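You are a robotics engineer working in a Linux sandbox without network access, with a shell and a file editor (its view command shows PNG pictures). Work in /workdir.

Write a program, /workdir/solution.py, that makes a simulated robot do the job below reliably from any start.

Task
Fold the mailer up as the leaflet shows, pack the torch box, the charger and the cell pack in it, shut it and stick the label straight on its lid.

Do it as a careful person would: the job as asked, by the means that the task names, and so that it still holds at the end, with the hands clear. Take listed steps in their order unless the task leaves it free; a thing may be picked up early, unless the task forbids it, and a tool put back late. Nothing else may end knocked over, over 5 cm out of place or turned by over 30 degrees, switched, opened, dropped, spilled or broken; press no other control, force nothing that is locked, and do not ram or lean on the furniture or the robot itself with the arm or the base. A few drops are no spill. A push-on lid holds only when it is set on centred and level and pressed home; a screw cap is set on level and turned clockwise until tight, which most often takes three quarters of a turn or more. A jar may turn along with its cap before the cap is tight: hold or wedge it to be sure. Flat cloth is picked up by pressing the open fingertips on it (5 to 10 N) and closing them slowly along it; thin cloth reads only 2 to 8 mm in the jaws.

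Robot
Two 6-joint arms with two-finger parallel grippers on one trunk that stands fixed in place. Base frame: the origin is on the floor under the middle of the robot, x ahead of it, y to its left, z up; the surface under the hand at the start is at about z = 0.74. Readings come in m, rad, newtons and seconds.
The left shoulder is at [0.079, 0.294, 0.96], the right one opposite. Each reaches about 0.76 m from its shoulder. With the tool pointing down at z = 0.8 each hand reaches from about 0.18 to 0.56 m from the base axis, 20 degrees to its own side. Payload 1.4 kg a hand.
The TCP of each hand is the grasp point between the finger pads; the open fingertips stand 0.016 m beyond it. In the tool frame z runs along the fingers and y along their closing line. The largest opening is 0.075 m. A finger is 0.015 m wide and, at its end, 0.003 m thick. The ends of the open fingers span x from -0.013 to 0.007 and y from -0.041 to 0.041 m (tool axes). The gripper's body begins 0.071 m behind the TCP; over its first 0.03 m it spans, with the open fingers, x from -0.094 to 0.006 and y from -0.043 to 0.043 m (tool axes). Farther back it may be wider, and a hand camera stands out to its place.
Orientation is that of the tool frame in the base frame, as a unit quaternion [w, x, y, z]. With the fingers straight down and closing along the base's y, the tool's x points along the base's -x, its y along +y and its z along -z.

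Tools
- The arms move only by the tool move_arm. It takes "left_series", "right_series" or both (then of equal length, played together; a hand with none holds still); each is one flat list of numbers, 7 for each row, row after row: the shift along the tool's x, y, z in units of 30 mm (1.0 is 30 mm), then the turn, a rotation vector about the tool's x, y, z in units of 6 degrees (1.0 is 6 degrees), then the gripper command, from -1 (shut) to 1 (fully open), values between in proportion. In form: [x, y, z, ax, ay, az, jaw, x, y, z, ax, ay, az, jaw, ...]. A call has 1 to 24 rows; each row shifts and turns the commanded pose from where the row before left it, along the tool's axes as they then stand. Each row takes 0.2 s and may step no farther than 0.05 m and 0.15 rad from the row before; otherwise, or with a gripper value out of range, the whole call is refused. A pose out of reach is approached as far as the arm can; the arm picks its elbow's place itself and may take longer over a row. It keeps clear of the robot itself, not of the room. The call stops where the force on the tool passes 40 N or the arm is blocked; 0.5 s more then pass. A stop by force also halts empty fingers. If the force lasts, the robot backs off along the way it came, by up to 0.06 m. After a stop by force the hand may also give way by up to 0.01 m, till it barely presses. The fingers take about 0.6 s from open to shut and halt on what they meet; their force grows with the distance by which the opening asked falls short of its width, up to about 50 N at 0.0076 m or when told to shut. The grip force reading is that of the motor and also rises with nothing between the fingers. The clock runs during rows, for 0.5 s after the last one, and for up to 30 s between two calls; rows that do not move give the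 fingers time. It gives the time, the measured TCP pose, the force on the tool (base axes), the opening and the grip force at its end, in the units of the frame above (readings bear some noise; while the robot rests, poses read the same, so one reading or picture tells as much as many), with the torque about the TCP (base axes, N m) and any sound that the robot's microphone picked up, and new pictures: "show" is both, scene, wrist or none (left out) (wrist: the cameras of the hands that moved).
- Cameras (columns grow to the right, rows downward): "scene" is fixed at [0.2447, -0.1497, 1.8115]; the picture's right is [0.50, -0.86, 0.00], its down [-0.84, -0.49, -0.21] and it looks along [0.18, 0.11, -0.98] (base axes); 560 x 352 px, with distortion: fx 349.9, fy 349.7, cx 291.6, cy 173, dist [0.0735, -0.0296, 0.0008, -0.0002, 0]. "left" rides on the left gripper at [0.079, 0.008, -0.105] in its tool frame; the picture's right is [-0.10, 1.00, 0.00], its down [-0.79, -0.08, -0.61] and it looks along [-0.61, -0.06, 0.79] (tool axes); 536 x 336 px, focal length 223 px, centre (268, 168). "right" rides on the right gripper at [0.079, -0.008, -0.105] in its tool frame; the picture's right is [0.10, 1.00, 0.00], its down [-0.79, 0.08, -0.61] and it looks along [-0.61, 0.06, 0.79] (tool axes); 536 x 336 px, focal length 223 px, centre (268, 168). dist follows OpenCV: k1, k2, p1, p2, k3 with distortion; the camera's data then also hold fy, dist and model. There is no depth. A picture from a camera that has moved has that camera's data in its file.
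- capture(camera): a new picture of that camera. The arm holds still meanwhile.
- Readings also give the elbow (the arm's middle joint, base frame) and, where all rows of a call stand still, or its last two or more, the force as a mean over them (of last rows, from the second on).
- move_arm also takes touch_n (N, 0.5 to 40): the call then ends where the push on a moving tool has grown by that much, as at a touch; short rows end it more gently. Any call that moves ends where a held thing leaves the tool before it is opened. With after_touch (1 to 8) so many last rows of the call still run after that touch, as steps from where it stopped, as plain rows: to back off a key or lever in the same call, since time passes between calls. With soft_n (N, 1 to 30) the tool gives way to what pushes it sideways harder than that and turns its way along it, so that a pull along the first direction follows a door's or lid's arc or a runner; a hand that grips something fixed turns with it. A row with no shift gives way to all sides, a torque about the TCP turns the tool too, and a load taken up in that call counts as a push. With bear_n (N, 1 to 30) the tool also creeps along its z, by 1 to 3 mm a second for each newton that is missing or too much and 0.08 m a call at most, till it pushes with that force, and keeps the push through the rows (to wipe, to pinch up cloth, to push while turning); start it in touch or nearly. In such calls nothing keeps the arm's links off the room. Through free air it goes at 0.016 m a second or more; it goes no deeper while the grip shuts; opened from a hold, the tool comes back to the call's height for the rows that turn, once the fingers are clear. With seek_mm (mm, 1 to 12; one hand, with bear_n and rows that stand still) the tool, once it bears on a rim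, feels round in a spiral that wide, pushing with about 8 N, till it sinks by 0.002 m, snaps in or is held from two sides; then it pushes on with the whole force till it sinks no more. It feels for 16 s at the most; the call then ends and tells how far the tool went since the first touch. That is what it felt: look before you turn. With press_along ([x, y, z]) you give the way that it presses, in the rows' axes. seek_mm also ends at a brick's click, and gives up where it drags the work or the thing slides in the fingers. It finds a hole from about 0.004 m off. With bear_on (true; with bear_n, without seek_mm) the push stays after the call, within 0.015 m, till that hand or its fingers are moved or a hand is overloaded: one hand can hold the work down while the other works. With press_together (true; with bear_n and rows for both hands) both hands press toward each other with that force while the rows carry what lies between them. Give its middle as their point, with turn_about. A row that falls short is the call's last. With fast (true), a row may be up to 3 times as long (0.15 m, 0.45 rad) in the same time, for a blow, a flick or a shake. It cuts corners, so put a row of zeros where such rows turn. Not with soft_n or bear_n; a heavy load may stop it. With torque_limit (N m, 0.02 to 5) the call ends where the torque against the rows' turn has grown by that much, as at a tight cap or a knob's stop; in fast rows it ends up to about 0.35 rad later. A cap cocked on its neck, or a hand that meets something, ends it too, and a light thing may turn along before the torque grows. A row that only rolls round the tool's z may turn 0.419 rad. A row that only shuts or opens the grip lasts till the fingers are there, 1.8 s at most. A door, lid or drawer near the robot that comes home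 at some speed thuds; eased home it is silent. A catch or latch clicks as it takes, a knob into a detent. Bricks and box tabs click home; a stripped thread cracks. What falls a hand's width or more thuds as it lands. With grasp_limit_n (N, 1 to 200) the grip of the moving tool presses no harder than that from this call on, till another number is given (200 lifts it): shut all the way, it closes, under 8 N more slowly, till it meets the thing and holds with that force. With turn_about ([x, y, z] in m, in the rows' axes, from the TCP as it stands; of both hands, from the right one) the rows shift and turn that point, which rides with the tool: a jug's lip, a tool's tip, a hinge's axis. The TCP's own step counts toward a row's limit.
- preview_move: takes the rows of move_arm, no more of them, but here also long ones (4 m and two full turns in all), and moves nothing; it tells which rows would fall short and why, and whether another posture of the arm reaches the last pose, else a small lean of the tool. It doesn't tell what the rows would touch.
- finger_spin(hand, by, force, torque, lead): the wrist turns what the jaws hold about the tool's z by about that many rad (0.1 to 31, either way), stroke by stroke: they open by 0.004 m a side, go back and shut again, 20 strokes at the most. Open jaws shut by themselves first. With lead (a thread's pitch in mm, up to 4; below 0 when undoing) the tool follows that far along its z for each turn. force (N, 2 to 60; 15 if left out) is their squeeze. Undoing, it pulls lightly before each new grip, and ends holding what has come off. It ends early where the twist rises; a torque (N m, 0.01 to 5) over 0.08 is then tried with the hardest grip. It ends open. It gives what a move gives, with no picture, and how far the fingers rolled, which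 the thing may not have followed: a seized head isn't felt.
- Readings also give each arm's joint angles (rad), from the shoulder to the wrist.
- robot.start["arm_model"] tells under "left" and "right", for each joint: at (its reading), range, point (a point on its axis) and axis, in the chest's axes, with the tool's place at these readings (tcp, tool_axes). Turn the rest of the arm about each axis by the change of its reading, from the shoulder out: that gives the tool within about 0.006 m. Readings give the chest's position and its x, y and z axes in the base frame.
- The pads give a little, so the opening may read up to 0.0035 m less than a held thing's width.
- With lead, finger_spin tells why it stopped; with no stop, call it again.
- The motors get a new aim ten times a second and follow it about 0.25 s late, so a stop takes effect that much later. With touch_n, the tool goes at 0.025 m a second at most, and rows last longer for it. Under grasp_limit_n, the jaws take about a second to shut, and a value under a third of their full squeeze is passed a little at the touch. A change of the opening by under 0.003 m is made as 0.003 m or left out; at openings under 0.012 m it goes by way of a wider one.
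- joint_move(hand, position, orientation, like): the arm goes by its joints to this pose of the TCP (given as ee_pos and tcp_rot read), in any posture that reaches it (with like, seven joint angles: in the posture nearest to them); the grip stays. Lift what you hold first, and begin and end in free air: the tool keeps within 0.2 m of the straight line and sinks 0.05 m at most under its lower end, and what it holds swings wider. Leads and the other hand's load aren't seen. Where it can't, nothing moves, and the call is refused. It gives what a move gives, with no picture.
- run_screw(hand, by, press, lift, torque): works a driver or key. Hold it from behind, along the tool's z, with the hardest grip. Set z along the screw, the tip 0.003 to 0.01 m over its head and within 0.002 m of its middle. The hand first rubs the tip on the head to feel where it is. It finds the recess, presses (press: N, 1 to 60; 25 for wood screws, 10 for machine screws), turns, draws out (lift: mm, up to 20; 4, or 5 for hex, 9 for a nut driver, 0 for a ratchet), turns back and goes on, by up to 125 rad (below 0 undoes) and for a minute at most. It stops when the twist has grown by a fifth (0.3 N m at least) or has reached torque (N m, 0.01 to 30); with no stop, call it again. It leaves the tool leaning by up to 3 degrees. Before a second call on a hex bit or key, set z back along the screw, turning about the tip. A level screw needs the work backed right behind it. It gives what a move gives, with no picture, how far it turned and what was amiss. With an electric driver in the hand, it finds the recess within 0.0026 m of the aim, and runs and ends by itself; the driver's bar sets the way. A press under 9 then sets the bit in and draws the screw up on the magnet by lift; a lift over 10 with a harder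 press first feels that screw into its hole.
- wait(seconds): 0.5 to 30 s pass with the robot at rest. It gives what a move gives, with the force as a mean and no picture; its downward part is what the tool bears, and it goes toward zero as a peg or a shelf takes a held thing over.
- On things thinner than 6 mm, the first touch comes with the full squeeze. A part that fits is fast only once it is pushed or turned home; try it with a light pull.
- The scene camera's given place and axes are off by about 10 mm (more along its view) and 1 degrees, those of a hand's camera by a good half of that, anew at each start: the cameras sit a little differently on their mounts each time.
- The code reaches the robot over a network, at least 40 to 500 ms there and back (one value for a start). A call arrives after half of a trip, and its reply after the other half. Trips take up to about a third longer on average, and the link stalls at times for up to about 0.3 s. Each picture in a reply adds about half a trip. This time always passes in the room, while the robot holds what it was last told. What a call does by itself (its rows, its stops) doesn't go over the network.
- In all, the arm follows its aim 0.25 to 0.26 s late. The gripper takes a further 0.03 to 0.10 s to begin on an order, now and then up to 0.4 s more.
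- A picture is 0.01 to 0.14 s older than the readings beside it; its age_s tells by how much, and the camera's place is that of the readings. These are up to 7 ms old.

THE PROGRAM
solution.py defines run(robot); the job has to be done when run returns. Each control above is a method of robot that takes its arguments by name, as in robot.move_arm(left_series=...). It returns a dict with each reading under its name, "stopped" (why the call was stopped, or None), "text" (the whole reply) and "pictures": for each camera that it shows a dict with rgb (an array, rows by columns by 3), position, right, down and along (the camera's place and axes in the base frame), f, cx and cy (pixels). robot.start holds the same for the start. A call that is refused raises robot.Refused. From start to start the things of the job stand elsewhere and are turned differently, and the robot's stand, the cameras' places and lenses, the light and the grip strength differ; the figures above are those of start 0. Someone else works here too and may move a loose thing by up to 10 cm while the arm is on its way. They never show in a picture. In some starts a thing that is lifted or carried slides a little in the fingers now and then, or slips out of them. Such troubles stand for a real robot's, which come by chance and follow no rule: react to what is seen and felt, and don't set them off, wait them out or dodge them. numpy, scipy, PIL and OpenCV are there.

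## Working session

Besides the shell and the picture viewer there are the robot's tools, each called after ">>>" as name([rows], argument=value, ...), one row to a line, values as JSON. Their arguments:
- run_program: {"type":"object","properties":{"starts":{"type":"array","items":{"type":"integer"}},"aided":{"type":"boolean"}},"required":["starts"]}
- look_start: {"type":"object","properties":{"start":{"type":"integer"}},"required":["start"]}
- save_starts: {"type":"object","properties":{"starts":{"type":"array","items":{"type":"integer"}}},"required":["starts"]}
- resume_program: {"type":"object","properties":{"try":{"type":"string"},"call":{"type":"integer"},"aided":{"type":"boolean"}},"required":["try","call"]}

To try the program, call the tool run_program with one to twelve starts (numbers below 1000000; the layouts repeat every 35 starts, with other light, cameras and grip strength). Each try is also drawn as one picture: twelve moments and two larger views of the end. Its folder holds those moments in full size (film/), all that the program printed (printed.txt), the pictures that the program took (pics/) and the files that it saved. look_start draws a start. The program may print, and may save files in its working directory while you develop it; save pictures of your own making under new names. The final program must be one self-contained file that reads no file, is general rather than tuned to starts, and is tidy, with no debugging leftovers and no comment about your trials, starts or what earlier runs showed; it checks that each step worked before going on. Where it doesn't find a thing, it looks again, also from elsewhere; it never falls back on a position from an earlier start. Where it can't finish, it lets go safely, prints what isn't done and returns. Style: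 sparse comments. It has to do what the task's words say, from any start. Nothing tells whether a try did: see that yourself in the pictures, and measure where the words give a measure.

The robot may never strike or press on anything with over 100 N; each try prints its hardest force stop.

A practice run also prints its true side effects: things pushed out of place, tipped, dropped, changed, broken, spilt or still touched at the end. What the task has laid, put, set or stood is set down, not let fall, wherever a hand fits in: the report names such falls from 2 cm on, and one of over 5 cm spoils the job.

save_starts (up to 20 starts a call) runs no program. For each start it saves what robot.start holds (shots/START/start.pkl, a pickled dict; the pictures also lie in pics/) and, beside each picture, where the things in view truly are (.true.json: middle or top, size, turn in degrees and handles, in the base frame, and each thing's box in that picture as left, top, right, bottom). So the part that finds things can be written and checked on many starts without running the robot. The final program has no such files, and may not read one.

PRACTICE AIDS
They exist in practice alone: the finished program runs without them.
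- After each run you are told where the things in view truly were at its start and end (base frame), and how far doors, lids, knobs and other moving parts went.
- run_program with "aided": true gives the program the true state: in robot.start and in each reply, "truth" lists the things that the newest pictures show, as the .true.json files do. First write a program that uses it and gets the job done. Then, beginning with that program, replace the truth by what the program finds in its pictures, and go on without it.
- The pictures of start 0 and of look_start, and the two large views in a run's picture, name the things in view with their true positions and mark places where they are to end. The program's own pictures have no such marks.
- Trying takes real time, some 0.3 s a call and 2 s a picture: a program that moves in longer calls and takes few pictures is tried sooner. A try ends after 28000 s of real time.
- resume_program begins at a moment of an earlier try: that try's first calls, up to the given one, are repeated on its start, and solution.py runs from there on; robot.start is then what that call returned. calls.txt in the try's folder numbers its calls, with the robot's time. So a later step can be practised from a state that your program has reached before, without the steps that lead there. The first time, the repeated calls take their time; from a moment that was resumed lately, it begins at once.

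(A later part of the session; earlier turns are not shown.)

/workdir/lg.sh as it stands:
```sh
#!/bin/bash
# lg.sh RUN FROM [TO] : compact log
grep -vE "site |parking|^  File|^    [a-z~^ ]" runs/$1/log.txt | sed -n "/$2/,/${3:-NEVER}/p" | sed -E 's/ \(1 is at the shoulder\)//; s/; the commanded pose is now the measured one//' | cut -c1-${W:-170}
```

```bash
cd /workdir && cat > ll.sh <<'E'
#!/bin/bash
# ll.sh RUN FROM TO : log without the settled hinges
W=400 ./lg.sh $1 "$2" "$3" | sed -E 's/ e[LR][FB]=(8[5-9]|9[0-4])\b//g; s/ F=(8[7-9]|9[0-2])\b//; s/ [LR]o=(89|90|91)\b//g' | if [ -n "$LID" ]; then sed -E 's/ [LR]i=(9[0-9]|10[0-6])\b//g; s/ [LR]t=(7[4-9]|8[0-9]|90)\b//g; s/ B=(8[8-9]|9[0-2])\b//; s/ [LR][oit][+-][0-9]+//g; s/ e[LR][FB][+-][0-9]+//g'; else cat; fi | cut -c1-${C:-150}
E
chmod +x ll.sh; for s in 1 8; do echo "--- $s"; LID=1 ./ll.sh 104_start$s '== packed' '== shut'; done
```

```text
--- 1
== packed #404 t=812 real=1769 cpu=53
   look #411 q0.76/176 dM -0 -1 -0.1
#413 grip l r tip -90 37 153 F -0 -0 0 w2.2 tip 125 58 146 F -0 0 -0 w2.4 | lid=-5 wL=85 wR=-4 (405 58 -86)
   ! #415 left hand : row 4 (row 4: the arm would meet the other arm; short by 0.004 m and 0.105 rad)
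   ! #416 left hand : row 1 (row 1: the arm would meet the other arm; short by 0.003 m and 0.052 rad) / right hand : row 1 (row 1: the arm would meet 
#416 bent l r tip -82 38 153 F 1 0 0 w2.2 tip 80 16 151 F 0 0 2 w2.4 | lid=-5 tuck=-2 wL=100 wR=93 (404 57 -86)
   look #420 q0.60/164 dM 0 1 0.0 wL-47
   OVERRIDE wL
#420 wings | lid=-4 wL=98 wR=47 (406 62 -87)
   look #425 q0.79/161 dM 1 1 -0.0
#430 grip l tip 11 74 211 F -1 -2 0 w2.4 | lid=-7 tuck=2 wL=98 wR=47 (399 62 -88)
#431 turned 6 l tip 12 54 208 F 2 2 1 w2.4 | lid=-4 tuck=40 wL=98 wR=47 (405 58 -88)
   look #435 q0.73/109 dM -1 1 0.7
#435 tuck | lid=-4 tuck=40 wL=98 wR=47 (405 58 -88)
   ! #436 left hand : row 20 (row 20: joint 4 at its end; short by 0.003 m and 0.052 rad)
   ! #437 left hand : row 2 (row 2: joint 4 at its end; short by 0.002 m and 0.052 rad)
   ! #438 left hand : row 1 (row 1: joint 4 at its end; short by 0.004 m and 0.07 rad)
   ! #439 left hand : row 1 (row 1: joint 4 at its end; short by 0.005 m and 0.07 rad)
#442 60 l tip 4 4 171 F 1 2 4 w53.5 | lid=14 tuck=90 wL=98 wR=47 (405 58 -88)
   ! #443 stopped in row 5 (left hand): the held thing left the tool
#443 90 l tip 4 17 157 F 1 -0 1 w54.8 | lid=8 tuck=110 wL=98 wR=47 (405 57 -88)
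#444 118 l tip 3 21 150 F -3 -3 9 w52.8 | lid=5 tuck=116 wL=98 wR=47 (402 57 -87)
#445 vee l tip 7 22 150 F -2 -1 8 w52.6 | = (403 56 -87)
   look #449 q0.72/84 dM 1 2 0.3 lid+5
#449 l tip 2 10 251 F 0 0 0 w69.5 | lid=3 tuck=66 wL=98 wR=47 (393 57 -86)
   ! #451 left hand : row 15 (row 15: joint 6 at its end; short by 0.011 m and 0.035 rad)
   ! #452 left hand : row 1 (row 1: joint 6 at its end; short by 0.01 m and 0.035 rad)
   ! #453 left hand : row 1 (row 1: joint 6 at its end; short by 0.006 m and 0.017 rad)
   ! #454 left hand : row 1 (row 1: joint 6 at its end; short by 0.006 m and 0.017 rad)
   ! #455 left hand : row 1 (row 1: joint 6 at its end; short by 0.007 m and 0.035 rad)
   ! #456 left hand : row 1 (row 1: joint 6 at its end; short by 0.008 m and 0.035 rad)
   ! #457 left hand : row 1 (row 1: joint 6 at its end; short by 0.007 m and 0.035 rad)
   look #463 q0.77/169 dM 1 -1 0.9 wR+5
#464 70 l r tip -78 38 138 F -1 1 0 w48.0 tip 94 41 135 F 0 0 -2 w48.0 | lid=3 tuck=66 wL=117 wR=64 (386 65 -88)
#465 115 l r tip -42 32 141 F -3 3 -0 w48.2 tip 58 32 140 F 3 0 0 w48.0 | tuck=62 wL=110 wR=79 (379 91 -94)
#466 135 l r tip -36 37 141 F -3 -1 -0 w47.3 tip 52 38 140 F 3 3 -1 w35.2 | tuck=61 wL=109 wR=109 (385 85 -93)
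   ! #467 stopped in row 9 (right hand): the held thing left the tool
#468 pinched l r tip -47 52 142 F 0 -1 4 w47.1 tip 51 54 135 F 1 -0 0 w2.2 | lid=5 tuck=60 wL=111 wR=170 (400 94 -94)
   ! #469 left hand : row 16 (row 16: joint 6 at its end; short by 0.008 m and 0.0 rad)
   ! #470 left hand : row 1 (row 1: joint 6 at its end; short by 0.006 m and 0.0 rad)
   ! #471 left hand : row 1 (row 1: joint 6 at its end; short by 0.005 m and 0.0 rad)
   look #474 q0.76/216 dM 1 -3 0.9 wL-7 wR-7
#474 wings | lid=3 tuck=60 wL=103 wR=93 (395 101 -90)
   look #479 q0.80/215 dM 0 -1 0.4 wL-7 wR-7
#482 taken l tip -62 -61 35 F -1 -0 0 w2.6 | lid=3 wL=103 wR=93 (396 100 -90)
   look #487 q0.78/153 dM 1 0 1.3 wL-7
#487 carried (405 44 -83) l tip -63 -63 35 F -3 -4 0 w2.6 | lid=3 wL=103 (416 49 -83)
   look #493 q0.77/248 dM 1 1 1.0 tuck-5 wL-6
   look #498 q0.79/178 dM 1 1 1.0 tuck-5 wL-5 wR-7
#503 90 l tip 0 20 157 F 1 3 2 w55.7 | lid=9 tuck=106 wL=103 wR=93 (416 48 -83)
   ! #504 stopped in row 4 (left hand): the held thing left the tool
#504 118 l tip 4 20 153 F 1 1 -0 w47.7 | lid=9 tuck=115 wL=103 wR=93 (414 45 -84)
   ! #505 stopped in row 4 (left hand): the held thing left the tool
#506 vee l tip 7 20 153 F -2 -1 6 w41.4 | lid=12 tuck=115 wL=103 wR=93 (415 43 -83)
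   look #509 q0.59/52 dM 0 2 0.2 tuck+14 wL-5 wR-7
   OVERRIDE tuck M
#510 lowered 40 l tip 6 -18 111 F 0 -1 4 w41.1 | lid=51 tuck=114 wL=103 wR=93 (420 39 -84)
#511 lowered 68 l tip 7 -31 76 F -4 -5 12 w40.3 | lid=73 tuck=111 wL=102 wR=93 (426 39 -85)
#515 tilted l tip -10 -58 63 F 0 1 3 w72.2 | lid=91 tuck=89 wL=102 wR=92 (422 43 -85)
#516 pressed l tip 2 -54 57 F -1 -1 17 w72.4 | lid=91 tuck=88 wL=102 wR=92 (422 43 -85)
   look #520 q0.77/82 F+4
#520 shut | lid=91 tuck=89 wR=92 
#522 shut | = 
== shut #522 t=1041 real=2205 cpu=69
--- 8
== packed #340 t=547 real=1113 cpu=43
   look #347 q0.80/242 dM 1 1 0.0
#349 grip l r tip -120 54 146 F -1 -0 0 w2.5 tip 123 64 146 F -0 1 2 w2.5 | wL=15 (430 16 -89)
#351 bent l r tip -107 35 146 F 0 1 0 w2.5 tip 108 36 146 F 0 -1 -0 w2.5 | wL=52 wR=56 (433 14 -87)
   look #355 q0.66/191 dM -0 1 -0.2 wR+4
#355 wings | wL=46 wR=48 (433 14 -87)
   look #360 q0.66/133 dM -1 2 0.0 wR+5
#365 grip l tip 10 60 213 F 0 1 1 w2.5 | wL=46 wR=48 (429 14 -88)
#366 turned 6 l tip 11 42 206 F -2 -2 0 w2.5 | tuck=40 wL=46 wR=48 (432 11 -88)
   look #370 q0.72/109 dM -3 0 1.3
#370 tuck | tuck=40 wL=46 wR=48 (432 11 -88)
   ! #371 left hand : row 21 (row 21: joint 4 at its end; short by 0.018 m and 0.052 rad)
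   ! #372 left hand : row 1 (row 1: joint 4 at its end; short by 0.016 m and 0.052 rad)
   ! #373 left hand : row 1 (row 1: joint 4 at its end; short by 0.009 m and 0.017 rad)
   ! #374 left hand : row 1 (row 1: joint 4 at its end; short by 0.009 m and 0.017 rad)
#376 60 l tip 6 5 183 F 0 0 5 w53.6 | lid=9 tuck=50 wL=46 wR=48 (432 11 -88)
#377 90 l tip 7 18 177 F -3 -1 9 w56.7 | lid=5 tuck=49 wL=46 wR=48 (432 11 -88)
#378 118 l tip 9 38 176 F -5 -2 13 w49.9 | lid=-2 tuck=62 wL=46 wR=48 (432 10 -88)
#379 vee l tip 12 44 177 F -5 -2 10 w42.2 | lid=-3 tuck=65 wL=46 wR=48 (433 8 -89)
   look #383 q0.50/61 dM -4 3 -2.4 tuck+25 wL+4
   OVERRIDE tuck M
#383 l tip 1 7 241 F -0 3 -0 w70.4 | tuck=40 wL=46 wR=48 (412 11 -84)
#387 60 l tip 1 1 174 F 0 1 3 w53.3 | lid=14 tuck=85 wL=46 wR=46 (407 13 -81)
#388 90 l tip 1 5 156 F -0 -0 5 w56.4 | lid=14 tuck=104 wL=46 wR=46 (407 13 -81)
#389 118 l tip 2 12 140 F -0 0 4 w49.6 | lid=14 tuck=125 wL=45 wR=46 (407 14 -81)
#390 vee l tip 4 15 139 F -2 -1 4 w40.3 | lid=12 tuck=135 wL=45 wR=46 (404 13 -81)
   look #394 q0.65/80 dM -3 1 0.2 B-4 lid+7 tuck-4 wL+5 wR+5
#394 l tip 10 13 253 F -0 -2 -1 w70.1 | lid=2 tuck=72 wL=45 wR=46 (397 12 -81)
   look #400 q0.73/97 dM 3 -0 -0.1 lid+7 tuck-4 wL+5 wR+5
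#403 taken l tip -61 -60 35 F -0 -1 0 w2.8 | tuck=72 wR=46 (399 12 -81)
   look #409 q0.77/140 dM 2 1 -0.2 lid+6 wL+5
#409 carried (433 10 -89) l tip -61 -62 36 F 1 2 -0 w2.8 | wL=45 (431 11 -89)
   look #415 q0.83/224 dM -1 1 0.0 wL+5
   look #422 q0.77/178 dM -0 0 0.0 tuck-4
#423 70 l r tip -91 43 130 F 1 -3 0 w47.7 tip 91 42 129 F 3 5 -3 w48.0 | tuck=72 wL=81 wR=84 (424 10 -89)
#424 115 l r tip -55 33 133 F 1 -2 -1 w47.7 tip 52 30 134 F 2 0 0 w48.4 | tuck=72 wL=117 wR=124 (420 1 -88)
   ! #425 stopped in row 2 (right hand): the held thing left the tool
#426 135 l r tip -48 38 133 F -1 0 -1 w37.8 tip 50 40 136 F 2 1 -0 w35.3 | lid=2 tuck=68 wL=126 wR=143 (428 -5 -87)
#427 pinched l r tip -51 55 133 F -1 0 1 w5.3 tip 50 54 138 F 0 -2 1 w8.7 | lid=2 tuck=41 wL=172 wR=172 floor=2 (430 -5 -88)
   look #431 q0.63/141 dM -8 1 -0.5 tuck+11
   OVERRIDE tuck M
#431 wings | tuck=56 wL=93 wR=90 (439 -27 -89)
   look #437 q0.77/115 dM -3 2 -0.2
   ! #439 left hand : row 16 (row 16: joint 4 at its end; short by 0.038 m and 0.035 rad)
   ! #440 left hand : row 1 (row 1: joint 4 at its end; short by 0.036 m and 0.035 rad)
   ! #441 left hand : row 1 (row 1: joint 4 at its end; short by 0.007 m and 0.017 rad)
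   ! #442 left hand : row 1 (row 1: joint 4 at its end; short by 0.007 m and 0.017 rad)
   ! #443 left hand : row 1 (row 1: joint 4 at its end; short by 0.007 m and 0.017 rad)
#445 90 l tip -11 15 151 F -0 -1 4 w53.9 | lid=11 tuck=113 wL=93 wR=90 (439 -27 -89)
#446 118 l tip -10 19 141 F -2 -2 7 w47.4 | lid=11 tuck=127 wL=93 wR=90 (438 -27 -89)
#447 vee l tip -8 23 143 F -3 -2 7 w41.5 | lid=9 tuck=131 wL=93 wR=90 (437 -28 -89)
   look #450 q0.57/51 dM -6 2 -0.3
   OVERRIDE M
#451 lowered 40 l tip -4 -12 108 F -0 -2 5 w41.8 | lid=47 tuck=127 wL=93 wR=90 (440 -35 -91)
#452 lowered 68 l tip -4 -31 75 F -6 -4 12 w40.9 | lid=72 tuck=121 wL=93 wR=90 (441 -35 -90)
#456 tilted l tip -9 -44 68 F -1 -0 4 w71.9 | lid=80 tuck=98 wL=93 wR=90 (419 -30 -88)
#457 pressed l tip -7 -48 55 F -3 0 20 w71.6 | F=85 lid=92 tuck=89 wL=93 wR=90 (419 -32 -88)
   look #461 q0.19/18
#461 shut | lid=86 tuck=93 wR=90 
#463 shut | = 
== shut #463 t=758 real=1512 cpu=59
```

```bash
cd /workdir && for s in 7 17 11; do echo "--- $s"; LID=1 C=135 ./ll.sh 104_start$s '== packed' | grep -vE "^   look|joint [0-9] at" | head -$([ $s = 11 ] && echo 48 || echo 32); done
```

```text
--- 7
== packed #381 t=771 real=1639 cpu=48
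#390 grip l r tip -92 39 149 F -0 -0 1 w2.4 tip 124 67 143 F -0 2 0 w2.4 | lid=-2 wL=80 (423 29 -89)
#392 bent l r tip -91 40 149 F -1 0 2 w2.4 tip 110 37 144 F 2 -4 -2 w2.4 | lid=-2 wL=81 wR=54 (424 27 -89)
   OVERRIDE wL M
#396 wings | lid=-2 wL=81 wR=47 (424 27 -89)
   OVERRIDE M
#402 ROUTE l 0.003763 tip -98 14 199 F 1 0 -0 w25.4 | wL=81 wR=46 (419 27 -91)
#404 ROUTE l 0.01685 tip -80 69 263 F 1 1 1 w60.5 | wL=81 wR=46 (418 27 -91)
#406 ROUTE l 0.004077 tip -65 68 256 F 1 1 -0 w60.5 | = (418 27 -91)
#413 grip l tip -3 61 204 F -0 0 2 w2.4 | lid=-4 tuck=3 wL=81 wR=46 (405 22 -87)
#414 turned 6 l tip 0 44 199 F -0 -2 0 w2.4 | tuck=39 wL=81 wR=47 (413 17 -86)
   OVERRIDE M
#418 tuck | tuck=38 wL=81 wR=48 (413 17 -86)
#424 60 l tip 2 9 183 F -2 -2 4 w54.0 | lid=9 tuck=42 wL=81 wR=48 (413 18 -87)
#425 90 l tip 4 23 178 F -3 -1 9 w54.0 | lid=4 tuck=48 wL=81 wR=49 (413 17 -87)
#426 118 l tip 5 42 177 F -3 -2 12 w49.2 | lid=-2 tuck=62 wL=81 wR=50 (414 16 -87)
#427 vee l tip 7 47 178 F -3 -1 11 w42.7 | lid=-2 tuck=64 wL=81 wR=52 (415 16 -88)
   OVERRIDE tuck M
#431 l tip 4 6 246 F -1 -2 -2 w69.6 | lid=2 tuck=38 wL=81 wR=47 (400 19 -85)
#435 60 l tip 2 3 177 F 0 -1 5 w53.5 | lid=14 tuck=83 wL=81 wR=43 (398 21 -83)
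#436 90 l tip 3 7 157 F -1 -0 3 w56.4 | lid=14 tuck=104 wL=81 wR=43 (398 21 -83)
#437 118 l tip 3 15 140 F -0 -0 6 w49.9 | lid=13 tuck=125 wL=81 wR=43 (397 21 -83)
   ! #438 stopped in row 4 (left hand): the held thing left the tool
#439 vee l tip 3 23 140 F -1 0 5 w41.5 | lid=3 tuck=137 wL=81 wR=43 (388 20 -83)
   OVERRIDE M
#443 l tip 7 12 251 F -1 -3 -2 w69.6 | lid=3 tuck=79 wL=81 wR=43 (387 20 -84)
#452 70 l r tip -93 37 132 F 1 -3 0 w47.5 tip 91 42 131 F 2 3 -1 w48.0 | lid=2 tuck=79 wL=104 wR=60 (378 32 -85)
#453 115 l r tip -59 31 138 F -3 -0 2 w48.0 tip 55 34 133 F 3 4 -2 w49.0 | lid=2 tuck=72 wL=128 wR=88 (373 51 -88)
#454 135 l r tip -52 38 138 F -4 1 4 w36.2 tip 49 37 130 F 1 -4 0 w36.5 | lid=6 tuck=48 wL=141 wR=104 (384 53 -88)
   ! #455 stopped in row 9 (left hand): the held thing left the tool
#456 pinched l r tip -51 54 138 F -1 -1 2 w9.4 tip 52 54 131 F 2 -1 0 w0.5 | lid=7 tuck=14 wL=172 wR=54 (388 58 -87)
   OVERRIDE tuck wL wR M
--- 17
== packed #412 t=809 real=1753 cpu=51
#426 grip l r tip -94 39 151 F 0 0 0 w2.3 tip 122 71 141 F 0 -0 1 w2.3 | Li=107 Lt=72 lid=-2 wL=79 (386 49 -84)
#428 bent l r tip -93 41 151 F 0 0 -0 w2.3 tip 108 42 144 F -3 5 1 w2.3 | Li=107 Lt=72 lid=-3 wL=80 wR=55 (388 50 -85)
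   OVERRIDE wL
#432 wings | Li=107 Lt=72 lid=-3 wL=80 wR=47 (389 50 -85)
#442 grip l tip 10 76 213 F -0 1 1 w2.3 | lid=-7 tuck=4 wL=80 wR=47 (376 48 -86)
#443 turned 6 l tip 13 58 208 F -2 -3 0 w2.3 | lid=-6 tuck=43 wL=80 wR=47 (382 43 -86)
#447 tuck | lid=-3 tuck=41 wL=80 wR=47 (382 43 -86)
#452 60 l tip 5 5 169 F 0 1 5 w53.4 | lid=12 tuck=97 wL=80 wR=45 (379 43 -85)
#453 90 l tip 6 17 156 F 2 -0 4 w55.4 | lid=5 tuck=110 wL=80 wR=45 (379 43 -85)
#454 118 l tip 6 27 145 F -1 -2 6 w52.8 | lid=2 tuck=119 wL=80 wR=45 (379 41 -85)
#455 vee l tip 9 28 142 F -2 -3 7 w50.8 | lid=2 tuck=123 wL=80 wR=46 (380 40 -85)
#459 l tip 5 8 246 F 0 -1 -1 w69.6 | lid=2 tuck=68 wL=80 wR=46 (373 42 -83)
#468 70 l r tip -93 42 131 F -1 1 1 w47.6 tip 92 42 130 F 2 4 -3 w48.1 | Li=107 Lt=72 tuck=68 wL=102 wR=61 (364 54 -85)
#469 115 l r tip -56 31 137 F -1 -0 -0 w46.7 tip 55 34 134 F 1 1 -0 w48.1 | Lt=73 tuck=66 wL=120 wR=70 (358 86 -89)
#470 135 l r tip -50 38 138 F -3 0 1 w42.3 tip 50 40 132 F 3 3 -2 w35.1 | Lt=73 lid=3 tuck=54 wL=126 wR=85 (368 86 -89)
#471 pinched l r tip -50 54 139 F -2 -1 2 w41.5 tip 54 56 130 F 1 -1 -0 w0.0 | Lt=73 lid=3 tuck=53 wL=127 wR=64 floor=2 (383 90 -88)
   OVERRIDE wR
#475 wings | Lt=73 lid=2 tuck=55 wL=88 wR=47 (368 87 -90)
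#483 taken l tip -63 -61 33 F 1 -2 0 w2.6 | Lt=73 wL=88 wR=47 (371 86 -89)
#489 carried (404 40 -83) l tip -68 -61 33 F -2 -2 1 w2.6 | Lt=73 wL=88 (391 43 -82)
#503 70 l r tip -92 43 133 F -1 0 1 w47.6 tip 90 43 129 F 2 2 -1 w47.3 | Lt=73 tuck=68 wL=106 wR=64 (381 57 -83)
#504 115 l r tip -56 33 140 F -1 -1 1 w47.6 tip 52 31 132 F 1 1 -1 w48.4 | tuck=67 wL=119 wR=73 (373 89 -90)
#505 135 l r tip -50 40 141 F -1 -2 1 w42.6 tip 47 37 131 F 2 4 -1 w35.4 | lid=2 tuck=55 wL=124 wR=89 (385 90 -89)
#506 pinched l r tip -50 57 141 F -2 -1 2 w42.0 tip 53 56 130 F 2 -2 1 w0.0 | lid=2 tuck=54 wL=125 wR=70 (400 91 -87)
   OVERRIDE wR
#510 wings | lid=2 tuck=57 wL=88 wR=48 (386 93 -90)
#518 taken l tip -61 -61 33 F 0 -1 0 w2.6 | wL=88 wR=48 (387 92 -89)
#524 carried (404 40 -83) l tip -66 -61 33 F -3 -3 0 w2.6 | wL=88 (391 43 -82)
#538 70 l r tip -93 41 133 F 1 -1 -1 w47.6 tip 92 44 132 F 1 2 -0 w47.3 | tuck=68 wL=104 wR=62 (381 55 -84)
#539 115 l r tip -55 33 142 F -2 0 -1 w47.6 tip 54 34 136 F 1 -0 -0 w48.1 | tuck=66 wL=120 wR=75 (375 85 -88)
#540 135 l r tip -50 40 141 F -3 -1 1 w43.2 tip 48 40 135 F 4 3 -0 w35.1 | lid=2 tuck=55 wL=124 wR=89 (384 85 -88)
--- 11
== packed #489 t=828 real=1880 cpu=56
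#499 grip l r tip -120 59 146 F -1 -1 -0 w2.4 tip 125 57 144 F -0 -0 -0 w2.4 | wL=15 (408 60 -82)
#500 bent l r tip -108 38 147 F -1 -2 -2 w2.4 tip 109 30 145 F 1 -1 -0 w2.4 | wL=54 wR=54 (409 58 -81)
#504 wings | wL=48 wR=47 (409 58 -81)
#514 grip l tip 8 67 213 F -1 -2 -0 w2.4 | lid=-5 tuck=3 wL=47 wR=46 (399 55 -81)
#515 turned 6 l tip 12 49 207 F -1 -3 -0 w2.4 | lid=-2 tuck=41 wL=47 wR=46 (408 52 -82)
   OVERRIDE M
#519 tuck | tuck=40 wL=47 wR=46 (408 52 -82)
#522 60 l tip 5 10 185 F -1 1 4 w53.2 | lid=8 tuck=46 wL=47 wR=46 (408 52 -82)
#523 90 l tip 7 26 179 F -4 -1 9 w56.4 | lid=3 tuck=48 wL=47 wR=46 (409 51 -82)
#524 118 l tip 5 27 154 F -0 -2 10 w51.8 | lid=6 tuck=66 wL=47 wR=48 (411 49 -81)
#525 vee l tip 6 34 155 F -3 -4 12 w51.6 | lid=3 tuck=70 wL=47 wR=48 (411 49 -81)
   OVERRIDE tuck M
#529 l tip 0 11 250 F -0 0 -2 w69.4 | tuck=40 wL=47 wR=47 (395 47 -80)
#533 60 l tip 2 3 177 F -0 1 5 w53.7 | lid=12 tuck=86 wL=47 wR=46 (389 48 -77)
#534 90 l tip 3 7 159 F 1 0 4 w54.0 | lid=13 tuck=106 wL=46 wR=45 (389 48 -77)
#535 118 l tip 3 15 141 F 1 -0 4 w49.4 | lid=11 tuck=126 wL=46 wR=45 (388 48 -77)
   ! #536 stopped in row 4 (left hand): the held thing left the tool
#537 vee l tip 5 22 142 F -1 -1 4 w41.3 | lid=5 tuck=137 wL=46 wR=46 (385 45 -76)
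#541 l tip 9 10 249 F -1 -3 -2 w70.2 | tuck=78 wL=46 wR=46 (376 44 -76)
#544 ROUTE r 0.01938 tip 45 106 92 F 2 -2 -1 w0.0 | tuck=78 wL=46 wR=46 (376 44 -76)
#552 70 l r tip -94 42 132 F -2 0 -1 w47.3 tip 89 48 128 F 2 2 0 w48.1 | tuck=78 wL=86 wR=83 (369 47 -75)
#553 115 l r tip -60 35 138 F -3 0 0 w47.3 tip 52 40 130 F 2 1 -2 w47.8 | tuck=71 wL=124 wR=97 (362 77 -79)
#554 135 l r tip -52 44 139 F -3 -0 1 w40.2 tip 46 42 129 F 2 -1 -2 w36.2 | lid=4 tuck=56 wL=133 wR=117 (371 79 -81)
   ! #555 stopped in row 9 (left hand): the held thing left the tool
#556 pinched l r tip -50 59 137 F -0 -1 3 w9.5 tip 51 56 129 F 1 -0 0 w2.4 | lid=3 tuck=14 wL=172 wR=172 (371 82 -79)
   OVERRIDE tuck
#561 wings | tuck=40 wL=92 wR=92 (371 83 -78)
#569 taken l tip -62 -61 35 F -1 -0 2 w2.7 | wL=92 wR=92 (371 83 -78)
#569 ROUTE r 0.01191 tip 184 48 130 F 0 0 -1 w61.3 | = (371 83 -78)
#576 carried (406 46 -81) l tip -62 -62 36 F -0 -1 -0 w2.7 | wL=92 (410 58 -80)
#591 60 l tip 6 9 182 F 1 1 4 w53.7 | lid=10 tuck=57 wL=92 wR=92 (408 58 -81)
#592 90 l tip 8 27 180 F -5 -2 9 w54.0 | tuck=56 wL=92 wR=92 (408 58 -81)
#593 118 l tip 14 44 177 F -6 -1 12 w50.2 | lid=-5 tuck=65 wL=92 wR=92 (410 55 -83)
#594 vee l tip 16 48 175 F -3 -0 11 w43.5 | lid=-4 tuck=66 wL=92 wR=92 (410 54 -83)
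#598 l tip 2 9 249 F 0 -1 -2 w69.7 | tuck=56 wL=92 wR=92 (394 54 -81)
#602 60 l tip 6 10 182 F 0 3 4 w52.1 | lid=9 tuck=57 wL=92 wR=92 (393 54 -81)
#603 90 l tip 8 26 180 F -2 0 9 w56.2 | tuck=56 wL=92 wR=92 (395 52 -81)
#604 118 l tip 13 45 178 F -4 -1 10 w49.7 | lid=-3 tuck=61 wL=92 wR=92 (398 47 -80)
#605 vee l tip 17 48 179 F -4 -1 10 w42.4 | = (401 43 -80)
#609 l tip -1 9 252 F 1 1 -2 w70.2 | tuck=56 wL=92 wR=92 (382 43 -77)
#612 60 l tip 5 8 182 F 1 2 4 w54.3 | tuck=56 wL=92 wR=92 (382 43 -76)
#613 90 l tip 10 22 181 F -3 -0 9 w54.5 | = (385 39 -77)
#614 118 l tip 17 41 179 F -5 -1 10 w49.7 | tuck=57 wL=92 wR=92 (393 32 -75)
#615 vee l tip 24 41 180 F -2 -0 8 w42.1 | tuck=56 wL=92 wR=92 (396 28 -75)
#619 l tip -6 8 253 F -1 0 -2 w70.2 | tuck=56 wL=92 wR=92 (374 27 -70)
#628 taken l tip -61 -61 35 F -0 -1 1 w2.7 | wR=92 (376 28 -70)
#633 carried (406 46 -81) l tip -61 -61 34 F 0 -1 -0 w2.7 | wL=92 (407 56 -80)
```

```bash
cd /workdir
for s in 1 4 7 9 17 8 11 12 10 31 2; do echo "-- $s"; awk '/^==/{st=$2} /^   look/{l=$0} /OVERRIDE/{if (st!="packed") print st, l, "=>", $0}' runs/104_start$s/log.txt | sed -E 's/ +/ /g; s/OVERRIDE//' | cut -c1-130; grep -hE "force|blocked" runs/104_start$s/log.txt | grep -oE "#[0-9]+ stopped in row [0-9]+ \([a-z]+" | awk '{printf "%s%s ", $1, $6}'; echo; done
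```

```text
-- 1
upright look #261 q0.64/124 dM 1 3 -0.4 Li+100 Lt+56 eRF-7 eRB-5 wL-119 =>  Li Lt wL
upright look #281 q0.75/149 dM -1 2 -0.4 Lo+7 lid+6 eRF-7 eRB-5 wL+14 =>  wL
left look #293 q0.76/220 dM -1 -1 0.8 Lo+6 lid+7 wL+37 =>  wL
shut look #557 q0.76/148 F+4 wL-12 =>  wL

-- 4
parked look #126 q0.05/18 dM -25 32 23.2 =>  M
parked look #148 q0.02/8 dM -34 40 28.0 =>  M
parked look #152 q0.04/15 dM -20 49 39.3 =>  M
front look #310 q0.25/70 dM 2 -2 1.1 F-5 eRB+92 wR-35 =>  eRB wR M
ears look #342 q0.57/91 dM 2 -0 -0.2 wR+20 =>  wR M
upright look #400 q0.41/89 dM 3 2 0.1 Li+101 Lt+54 eLF-6 eLB-22 wL-133 =>  Li Lt eLB wL M
upright look #457 q0.16/36 dM -10 26 -10.1 Li+93 Lt+46 Lo+21 B-4 eRB-10 wL+63 =>  Li Lt Lo wL M
#307(right #370(left #372(left #375(left #377(left #381(left #383(left #387(left #389(left #393(left #395(left #413(left #414(left #415(left #416(left #417(left #418(left #431(left #438(left #445(left #452(left 
-- 7
ears look #196 q0.58/94 dM -2 1 0.6 eLB+5 =>  M
upright look #260 q0.55/82 dM 3 -6 1.7 Li-5 Lt+6 eRF+6 wL-72 =>  wL M
left look #271 q0.72/221 dM 0 1 0.2 Li-7 Lt+7 Lo+6 lid+4 wL+13 =>  wL
right look #303 q0.70/162 dM -0 -1 0.2 Li-10 Lt+12 Lo+9 lid+5 =>  Lt
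#217(left #226(left 
-- 9

-- 17
parked look #66 q0.02/8 dM -34 -48 27.2 =>  M
ears look #225 q0.56/89 dM 1 -0 0.1 eRB+6 =>  M
upright look #234 q0.59/116 dM 1 2 0.3 Li+4 Lt+6 eRB+6 =>  M
upright look #292 q0.61/115 dM 2 -2 1.4 Li-7 Lt+9 Lo+6 eRF+14 eRB+11 wL-72 =>  eRF eRB wL
left look #304 q0.82/247 dM 0 1 -0.3 Li-6 Lt+9 Lo+6 lid+4 wL+13 =>  wL
left look #330 q0.63/108 dM 0 2 -0.3 Li-7 Lt+12 Lo+7 =>  Lt
#246(left #247(left 
-- 8

-- 11
parked look #79 q0.07/23 dM -49 22 -24.7 =>  M
parked look #96 q0.11/42 dM 6 17 -12.1 =>  M
parked look #100 q0.05/20 dM 26 46 -18.5 =>  M
parked look #106 q0.07/25 dM 34 49 -35.2 =>  M
upright look #327 q0.62/127 dM -0 1 -0.2 Li+30 Lt+40 Lo+39 eRB+9 =>  Li Lt Lo
left look #381 q0.84/239 dM -1 -1 0.3 Li-5 eRB+13 =>  eRB

-- 12
parked look #90 q0.08/32 dM -22 -16 21.2 =>  M
parked look #95 q0.06/23 dM -34 -44 38.9 =>  M
upright look #264 q0.59/129 dM 4 -2 0.8 Li+5 Lt+6 eLF-4 =>  M
upright look #317 q0.54/110 dM 3 4 -1.2 Li+95 Lt+42 eLF-14 eLB-37 wL-79 =>  Li Lt eLF eLB wL M
upright look #369 q0.27/61 dM -5 21 -6.6 Li+37 Lt+41 Lo+26 lid+4 eRF-7 eRB-6 wL+5 =>  Li Lt Lo M
#283(left #285(left #289(left #291(left #296(left #298(left #304(left #311(left #338(left #340(left #344(left #346(left #350(left #352(left #356(left #358(left #362(left #364(left 
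-- 10
parked look #119 q0.10/30 dM 37 27 10.6 =>  M
parked look #123 q0.12/35 dM 38 35 15.3 =>  M
upright look #316 q0.51/79 dM 2 -2 0.3 Li+92 Lt+28 eLF-20 eRF+7 eLB-54 wL-124 =>  Li Lt eLF eLB wL M
upright look #368 q0.23/53 dM -7 28 -9.2 Li+38 Lt+46 Lo+21 lid+9 eRF-6 eRB-12 wL+53 =>  Li Lt Lo eRB wL M
#279(left #280(left #283(left #285(left #289(left #291(left #296(left #303(left #337(left #339(left #343(left #345(left #349(left #351(left #355(left #357(left #361(left #363(left 
-- 31
parked look #219 q0.07/16 dM 22 102 -48.3 B+47 lid+8 eLB-6 =>  B M

-- 2
parked look #123 q0.11/39 dM -3 21 8.4 =>  M
upright look #324 q0.12/21 dM -14 42 -17.6 Li+99 Lt+67 Lo+10 F+21 B+4 wL-83 =>  Li Lt F wL M
upright look #376 q0.14/31 dM -16 32 -10.8 Li+38 Lt+59 Lo+27 B+7 lid+10 eRF-20 wL+22 =>  Li Lt Lo lid eRF wL M
#280(left #281(left #282(left #283(left #284(left #289(left #291(left 
```

```bash
cd /workdir && C=130 ./ll.sh 104_start11 '== upright' '== left' | grep -v "^   look" | awk 'NR<=22 || NR%9==0' ; echo; C=130 ./ll.sh 104_start7 '== left' '== right' | grep -v "^   look"| tail -14; echo; C=130 ./ll.sh 104_start7 '== upright' '== left' | grep -v "^   look" | tail -8
```

```text
== upright #276 t=416 real=838 cpu=39
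#280 tilted l tip -262 17 11 F 1 -1 -0 w0.0 | Ro=7 B=85 floor=7 (399 85 -101)
#281 in l tip -206 15 9 F -2 0 -1 w0.0 | Ro=7 B=85 floor=7 (399 85 -101)
#285 up l tip -163 20 63 F 0 -1 3 w70.2 | Li=5 Lt=5 Lo=61 B=85 wL=11 floor=2 (400 85 -102)
#286 62 70 0 l tip -121 18 64 F -2 0 -2 w70.2 | Li=4 Lt=5 Lo=86 B=85 wL=11 (399 85 -102)
#287 62 70 0 l tip -85 16 70 F -5 1 -0 w70.2 | Li=13 Lt=33 Ro=2 B=85 wL=11 floor=2 (398 85 -101)
#288 45 62 0 l tip -78 18 59 F -4 1 3 w62.4 | Li=13 Lt=61 B=85 wL=11 (399 85 -102)
#289 25 55 -0.1791 l tip -73 19 46 F -5 -0 4 w54.8 | Li=41 Lt=64 B=84 wL=11 (399 84 -102)
#290 10 48 -0.4135 l tip -74 19 28 F -2 2 4 w46.7 | Li=69 Lt=65 B=84 (398 84 -103)
#291 0 38 -1.371 l tip -81 17 17 F -3 -2 10 w36.7 | Li=87 Lt=66 B=84 (398 84 -103)
#292 0 27 -2.51 l tip -85 18 17 F -1 -1 7 w25.4 | Li=96 Lt=66 B=84 (398 84 -103)
#294 pinch 25 l tip -96 20 18 F -0 -0 4 w8.6 | Li=114 Lt=66 B=84 (398 84 -103)
#295 palm 8 l tip -95 19 16 F -0 -6 21 w8.6 | Li=114 Lt=66 B=84 (398 83 -103)
#296 palm 16 l tip -95 18 14 F -1 -5 29 w8.6 | Li=113 Lt=67 B=84 (398 83 -103)
#297 palm 22 l tip -96 15 11 F -0 -4 33 w8.6 | = (398 83 -103)
#298 palm 27 l tip -96 11 8 F 0 -6 36 w8.6 | = (398 83 -103)
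#299 again l tip -93 19 15 F 0 1 14 w31.6 | Li=93 Lt=72 B=84 (397 83 -103)
#300 pinch 25 l tip -94 21 18 F -1 -2 2 w8.9 | Li=111 Lt=69 B=84 (397 84 -103)
#301 palm 8 l tip -94 20 17 F -2 -6 20 w8.9 | = (397 84 -103)
#302 palm 16 l tip -94 19 15 F -1 -3 27 w8.9 | Li=110 Lt=70 B=84 (397 84 -103)
#303 palm 22 l tip -94 16 10 F -2 -4 28 w8.9 | = (397 84 -103)
#304 palm 27 l tip -95 12 8 F -2 -4 34 w8.9 | = (397 84 -103)
#309 palm 22 l tip -95 16 10 F -1 -3 28 w8.9 | Li=110 Lt=70 B=84 (396 84 -103)
#318 pinch 25 l tip -95 22 19 F -1 -1 0 w8.9 | Li=111 Lt=69 B=84 (394 85 -103)
#330 62 70 0 l tip -83 14 68 F -4 -2 2 w69.9 | Li=67 Lt=42 B=84 wL=11 (394 86 -102)
#340 palm 22 l tip -96 12 10 F -0 -4 31 w8.6 | = (393 85 -102)
#349 pinch 25 l tip -95 20 18 F -2 0 -0 w8.9 | Li=110 Lt=70 B=84 (393 86 -102)
#358 palm 22 l tip -95 14 10 F -1 -3 28 w8.6 | = (392 86 -102)
#366 again l tip -95 15 14 F -1 -1 16 w31.9 | Li=99 Lt=80 B=84 (391 86 -102)

#283 25 55 -0.09245 r tip 72 14 46 F 4 0 5 w55.2 | Li=105 Lt=75 Ri=26 Rt=76 Ro=92 eRF=105 eRB=105 wL=76 (442 101 -87)
#284 10 48 -0.3161 r tip 76 9 17 F 3 0 4 w48.2 | Li=106 Lt=74 Ri=59 Rt=81 wL=75 (443 98 -88)
#285 0 38 -3.41 r tip 82 9 13 F 5 -3 5 w37.2 | Li=106 Lt=74 Ri=72 Rt=81 wL=75 (443 99 -89)
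   ! #286 stopped in row 2 (right hand): the held thing left the tool
#287 0 27 -4 r tip 87 12 13 F 1 -2 4 w26.2 | Li=106 Lt=74 Ri=82 Rt=81 wL=76 (444 102 -88)
#289 pinch 25 r tip 91 17 17 F -1 -0 1 w9.1 | Li=107 Lt=73 Ri=110 Rt=70 wL=76 (449 104 -88)
#290 palm 8 r tip 91 15 14 F 2 -2 11 w9.1 | = (449 104 -87)
#291 palm 16 r tip 90 14 11 F -0 -1 17 w9.1 | Li=107 Lt=73 Ri=106 Rt=74 wL=76 (449 104 -87)
#292 palm 22 r tip 90 13 8 F 1 -2 23 w9.1 | Li=107 Lt=73 Ri=102 Rt=78 wL=76 (449 104 -87)
   ! #293 heard: click, click
#293 palm 27 r tip 93 8 1 F -0 -1 27 w9.1 | Li=107 Lt=73 Ri=100 Rt=80 wL=76 (448 104 -87)
#297 locked 2 | Li=108 Lt=73 Ri=99 Rt=80 (447 102 -87)
#297 r tip 96 20 84 F 0 0 -2 w34.3 | = (447 102 -87)
== right #297 t=616 real=1409 cpu=38

#252 palm 16 l tip -100 3 5 F -2 -5 26 w8.9 | = (425 40 -98)
#253 palm 22 l tip -102 -1 -0 F -1 -3 30 w8.9 | = (425 40 -98)
#254 palm 27 l tip -103 -4 -2 F -1 -4 35 w8.9 | = (425 40 -98)
#256 again l tip -100 3 4 F 1 -2 17 w31.7 | Li=103 Lt=76 B=84 eRF=81 (426 41 -98)
   OVERRIDE wL M
#260 locked 0 | Li=103 Lt=76 B=84 eRF=81 wL=87 (425 42 -98)
#260 l tip -94 5 75 F 1 2 -2 w34.8 | = (425 42 -98)
== left #260 t=542 real=1224 cpu=35
```

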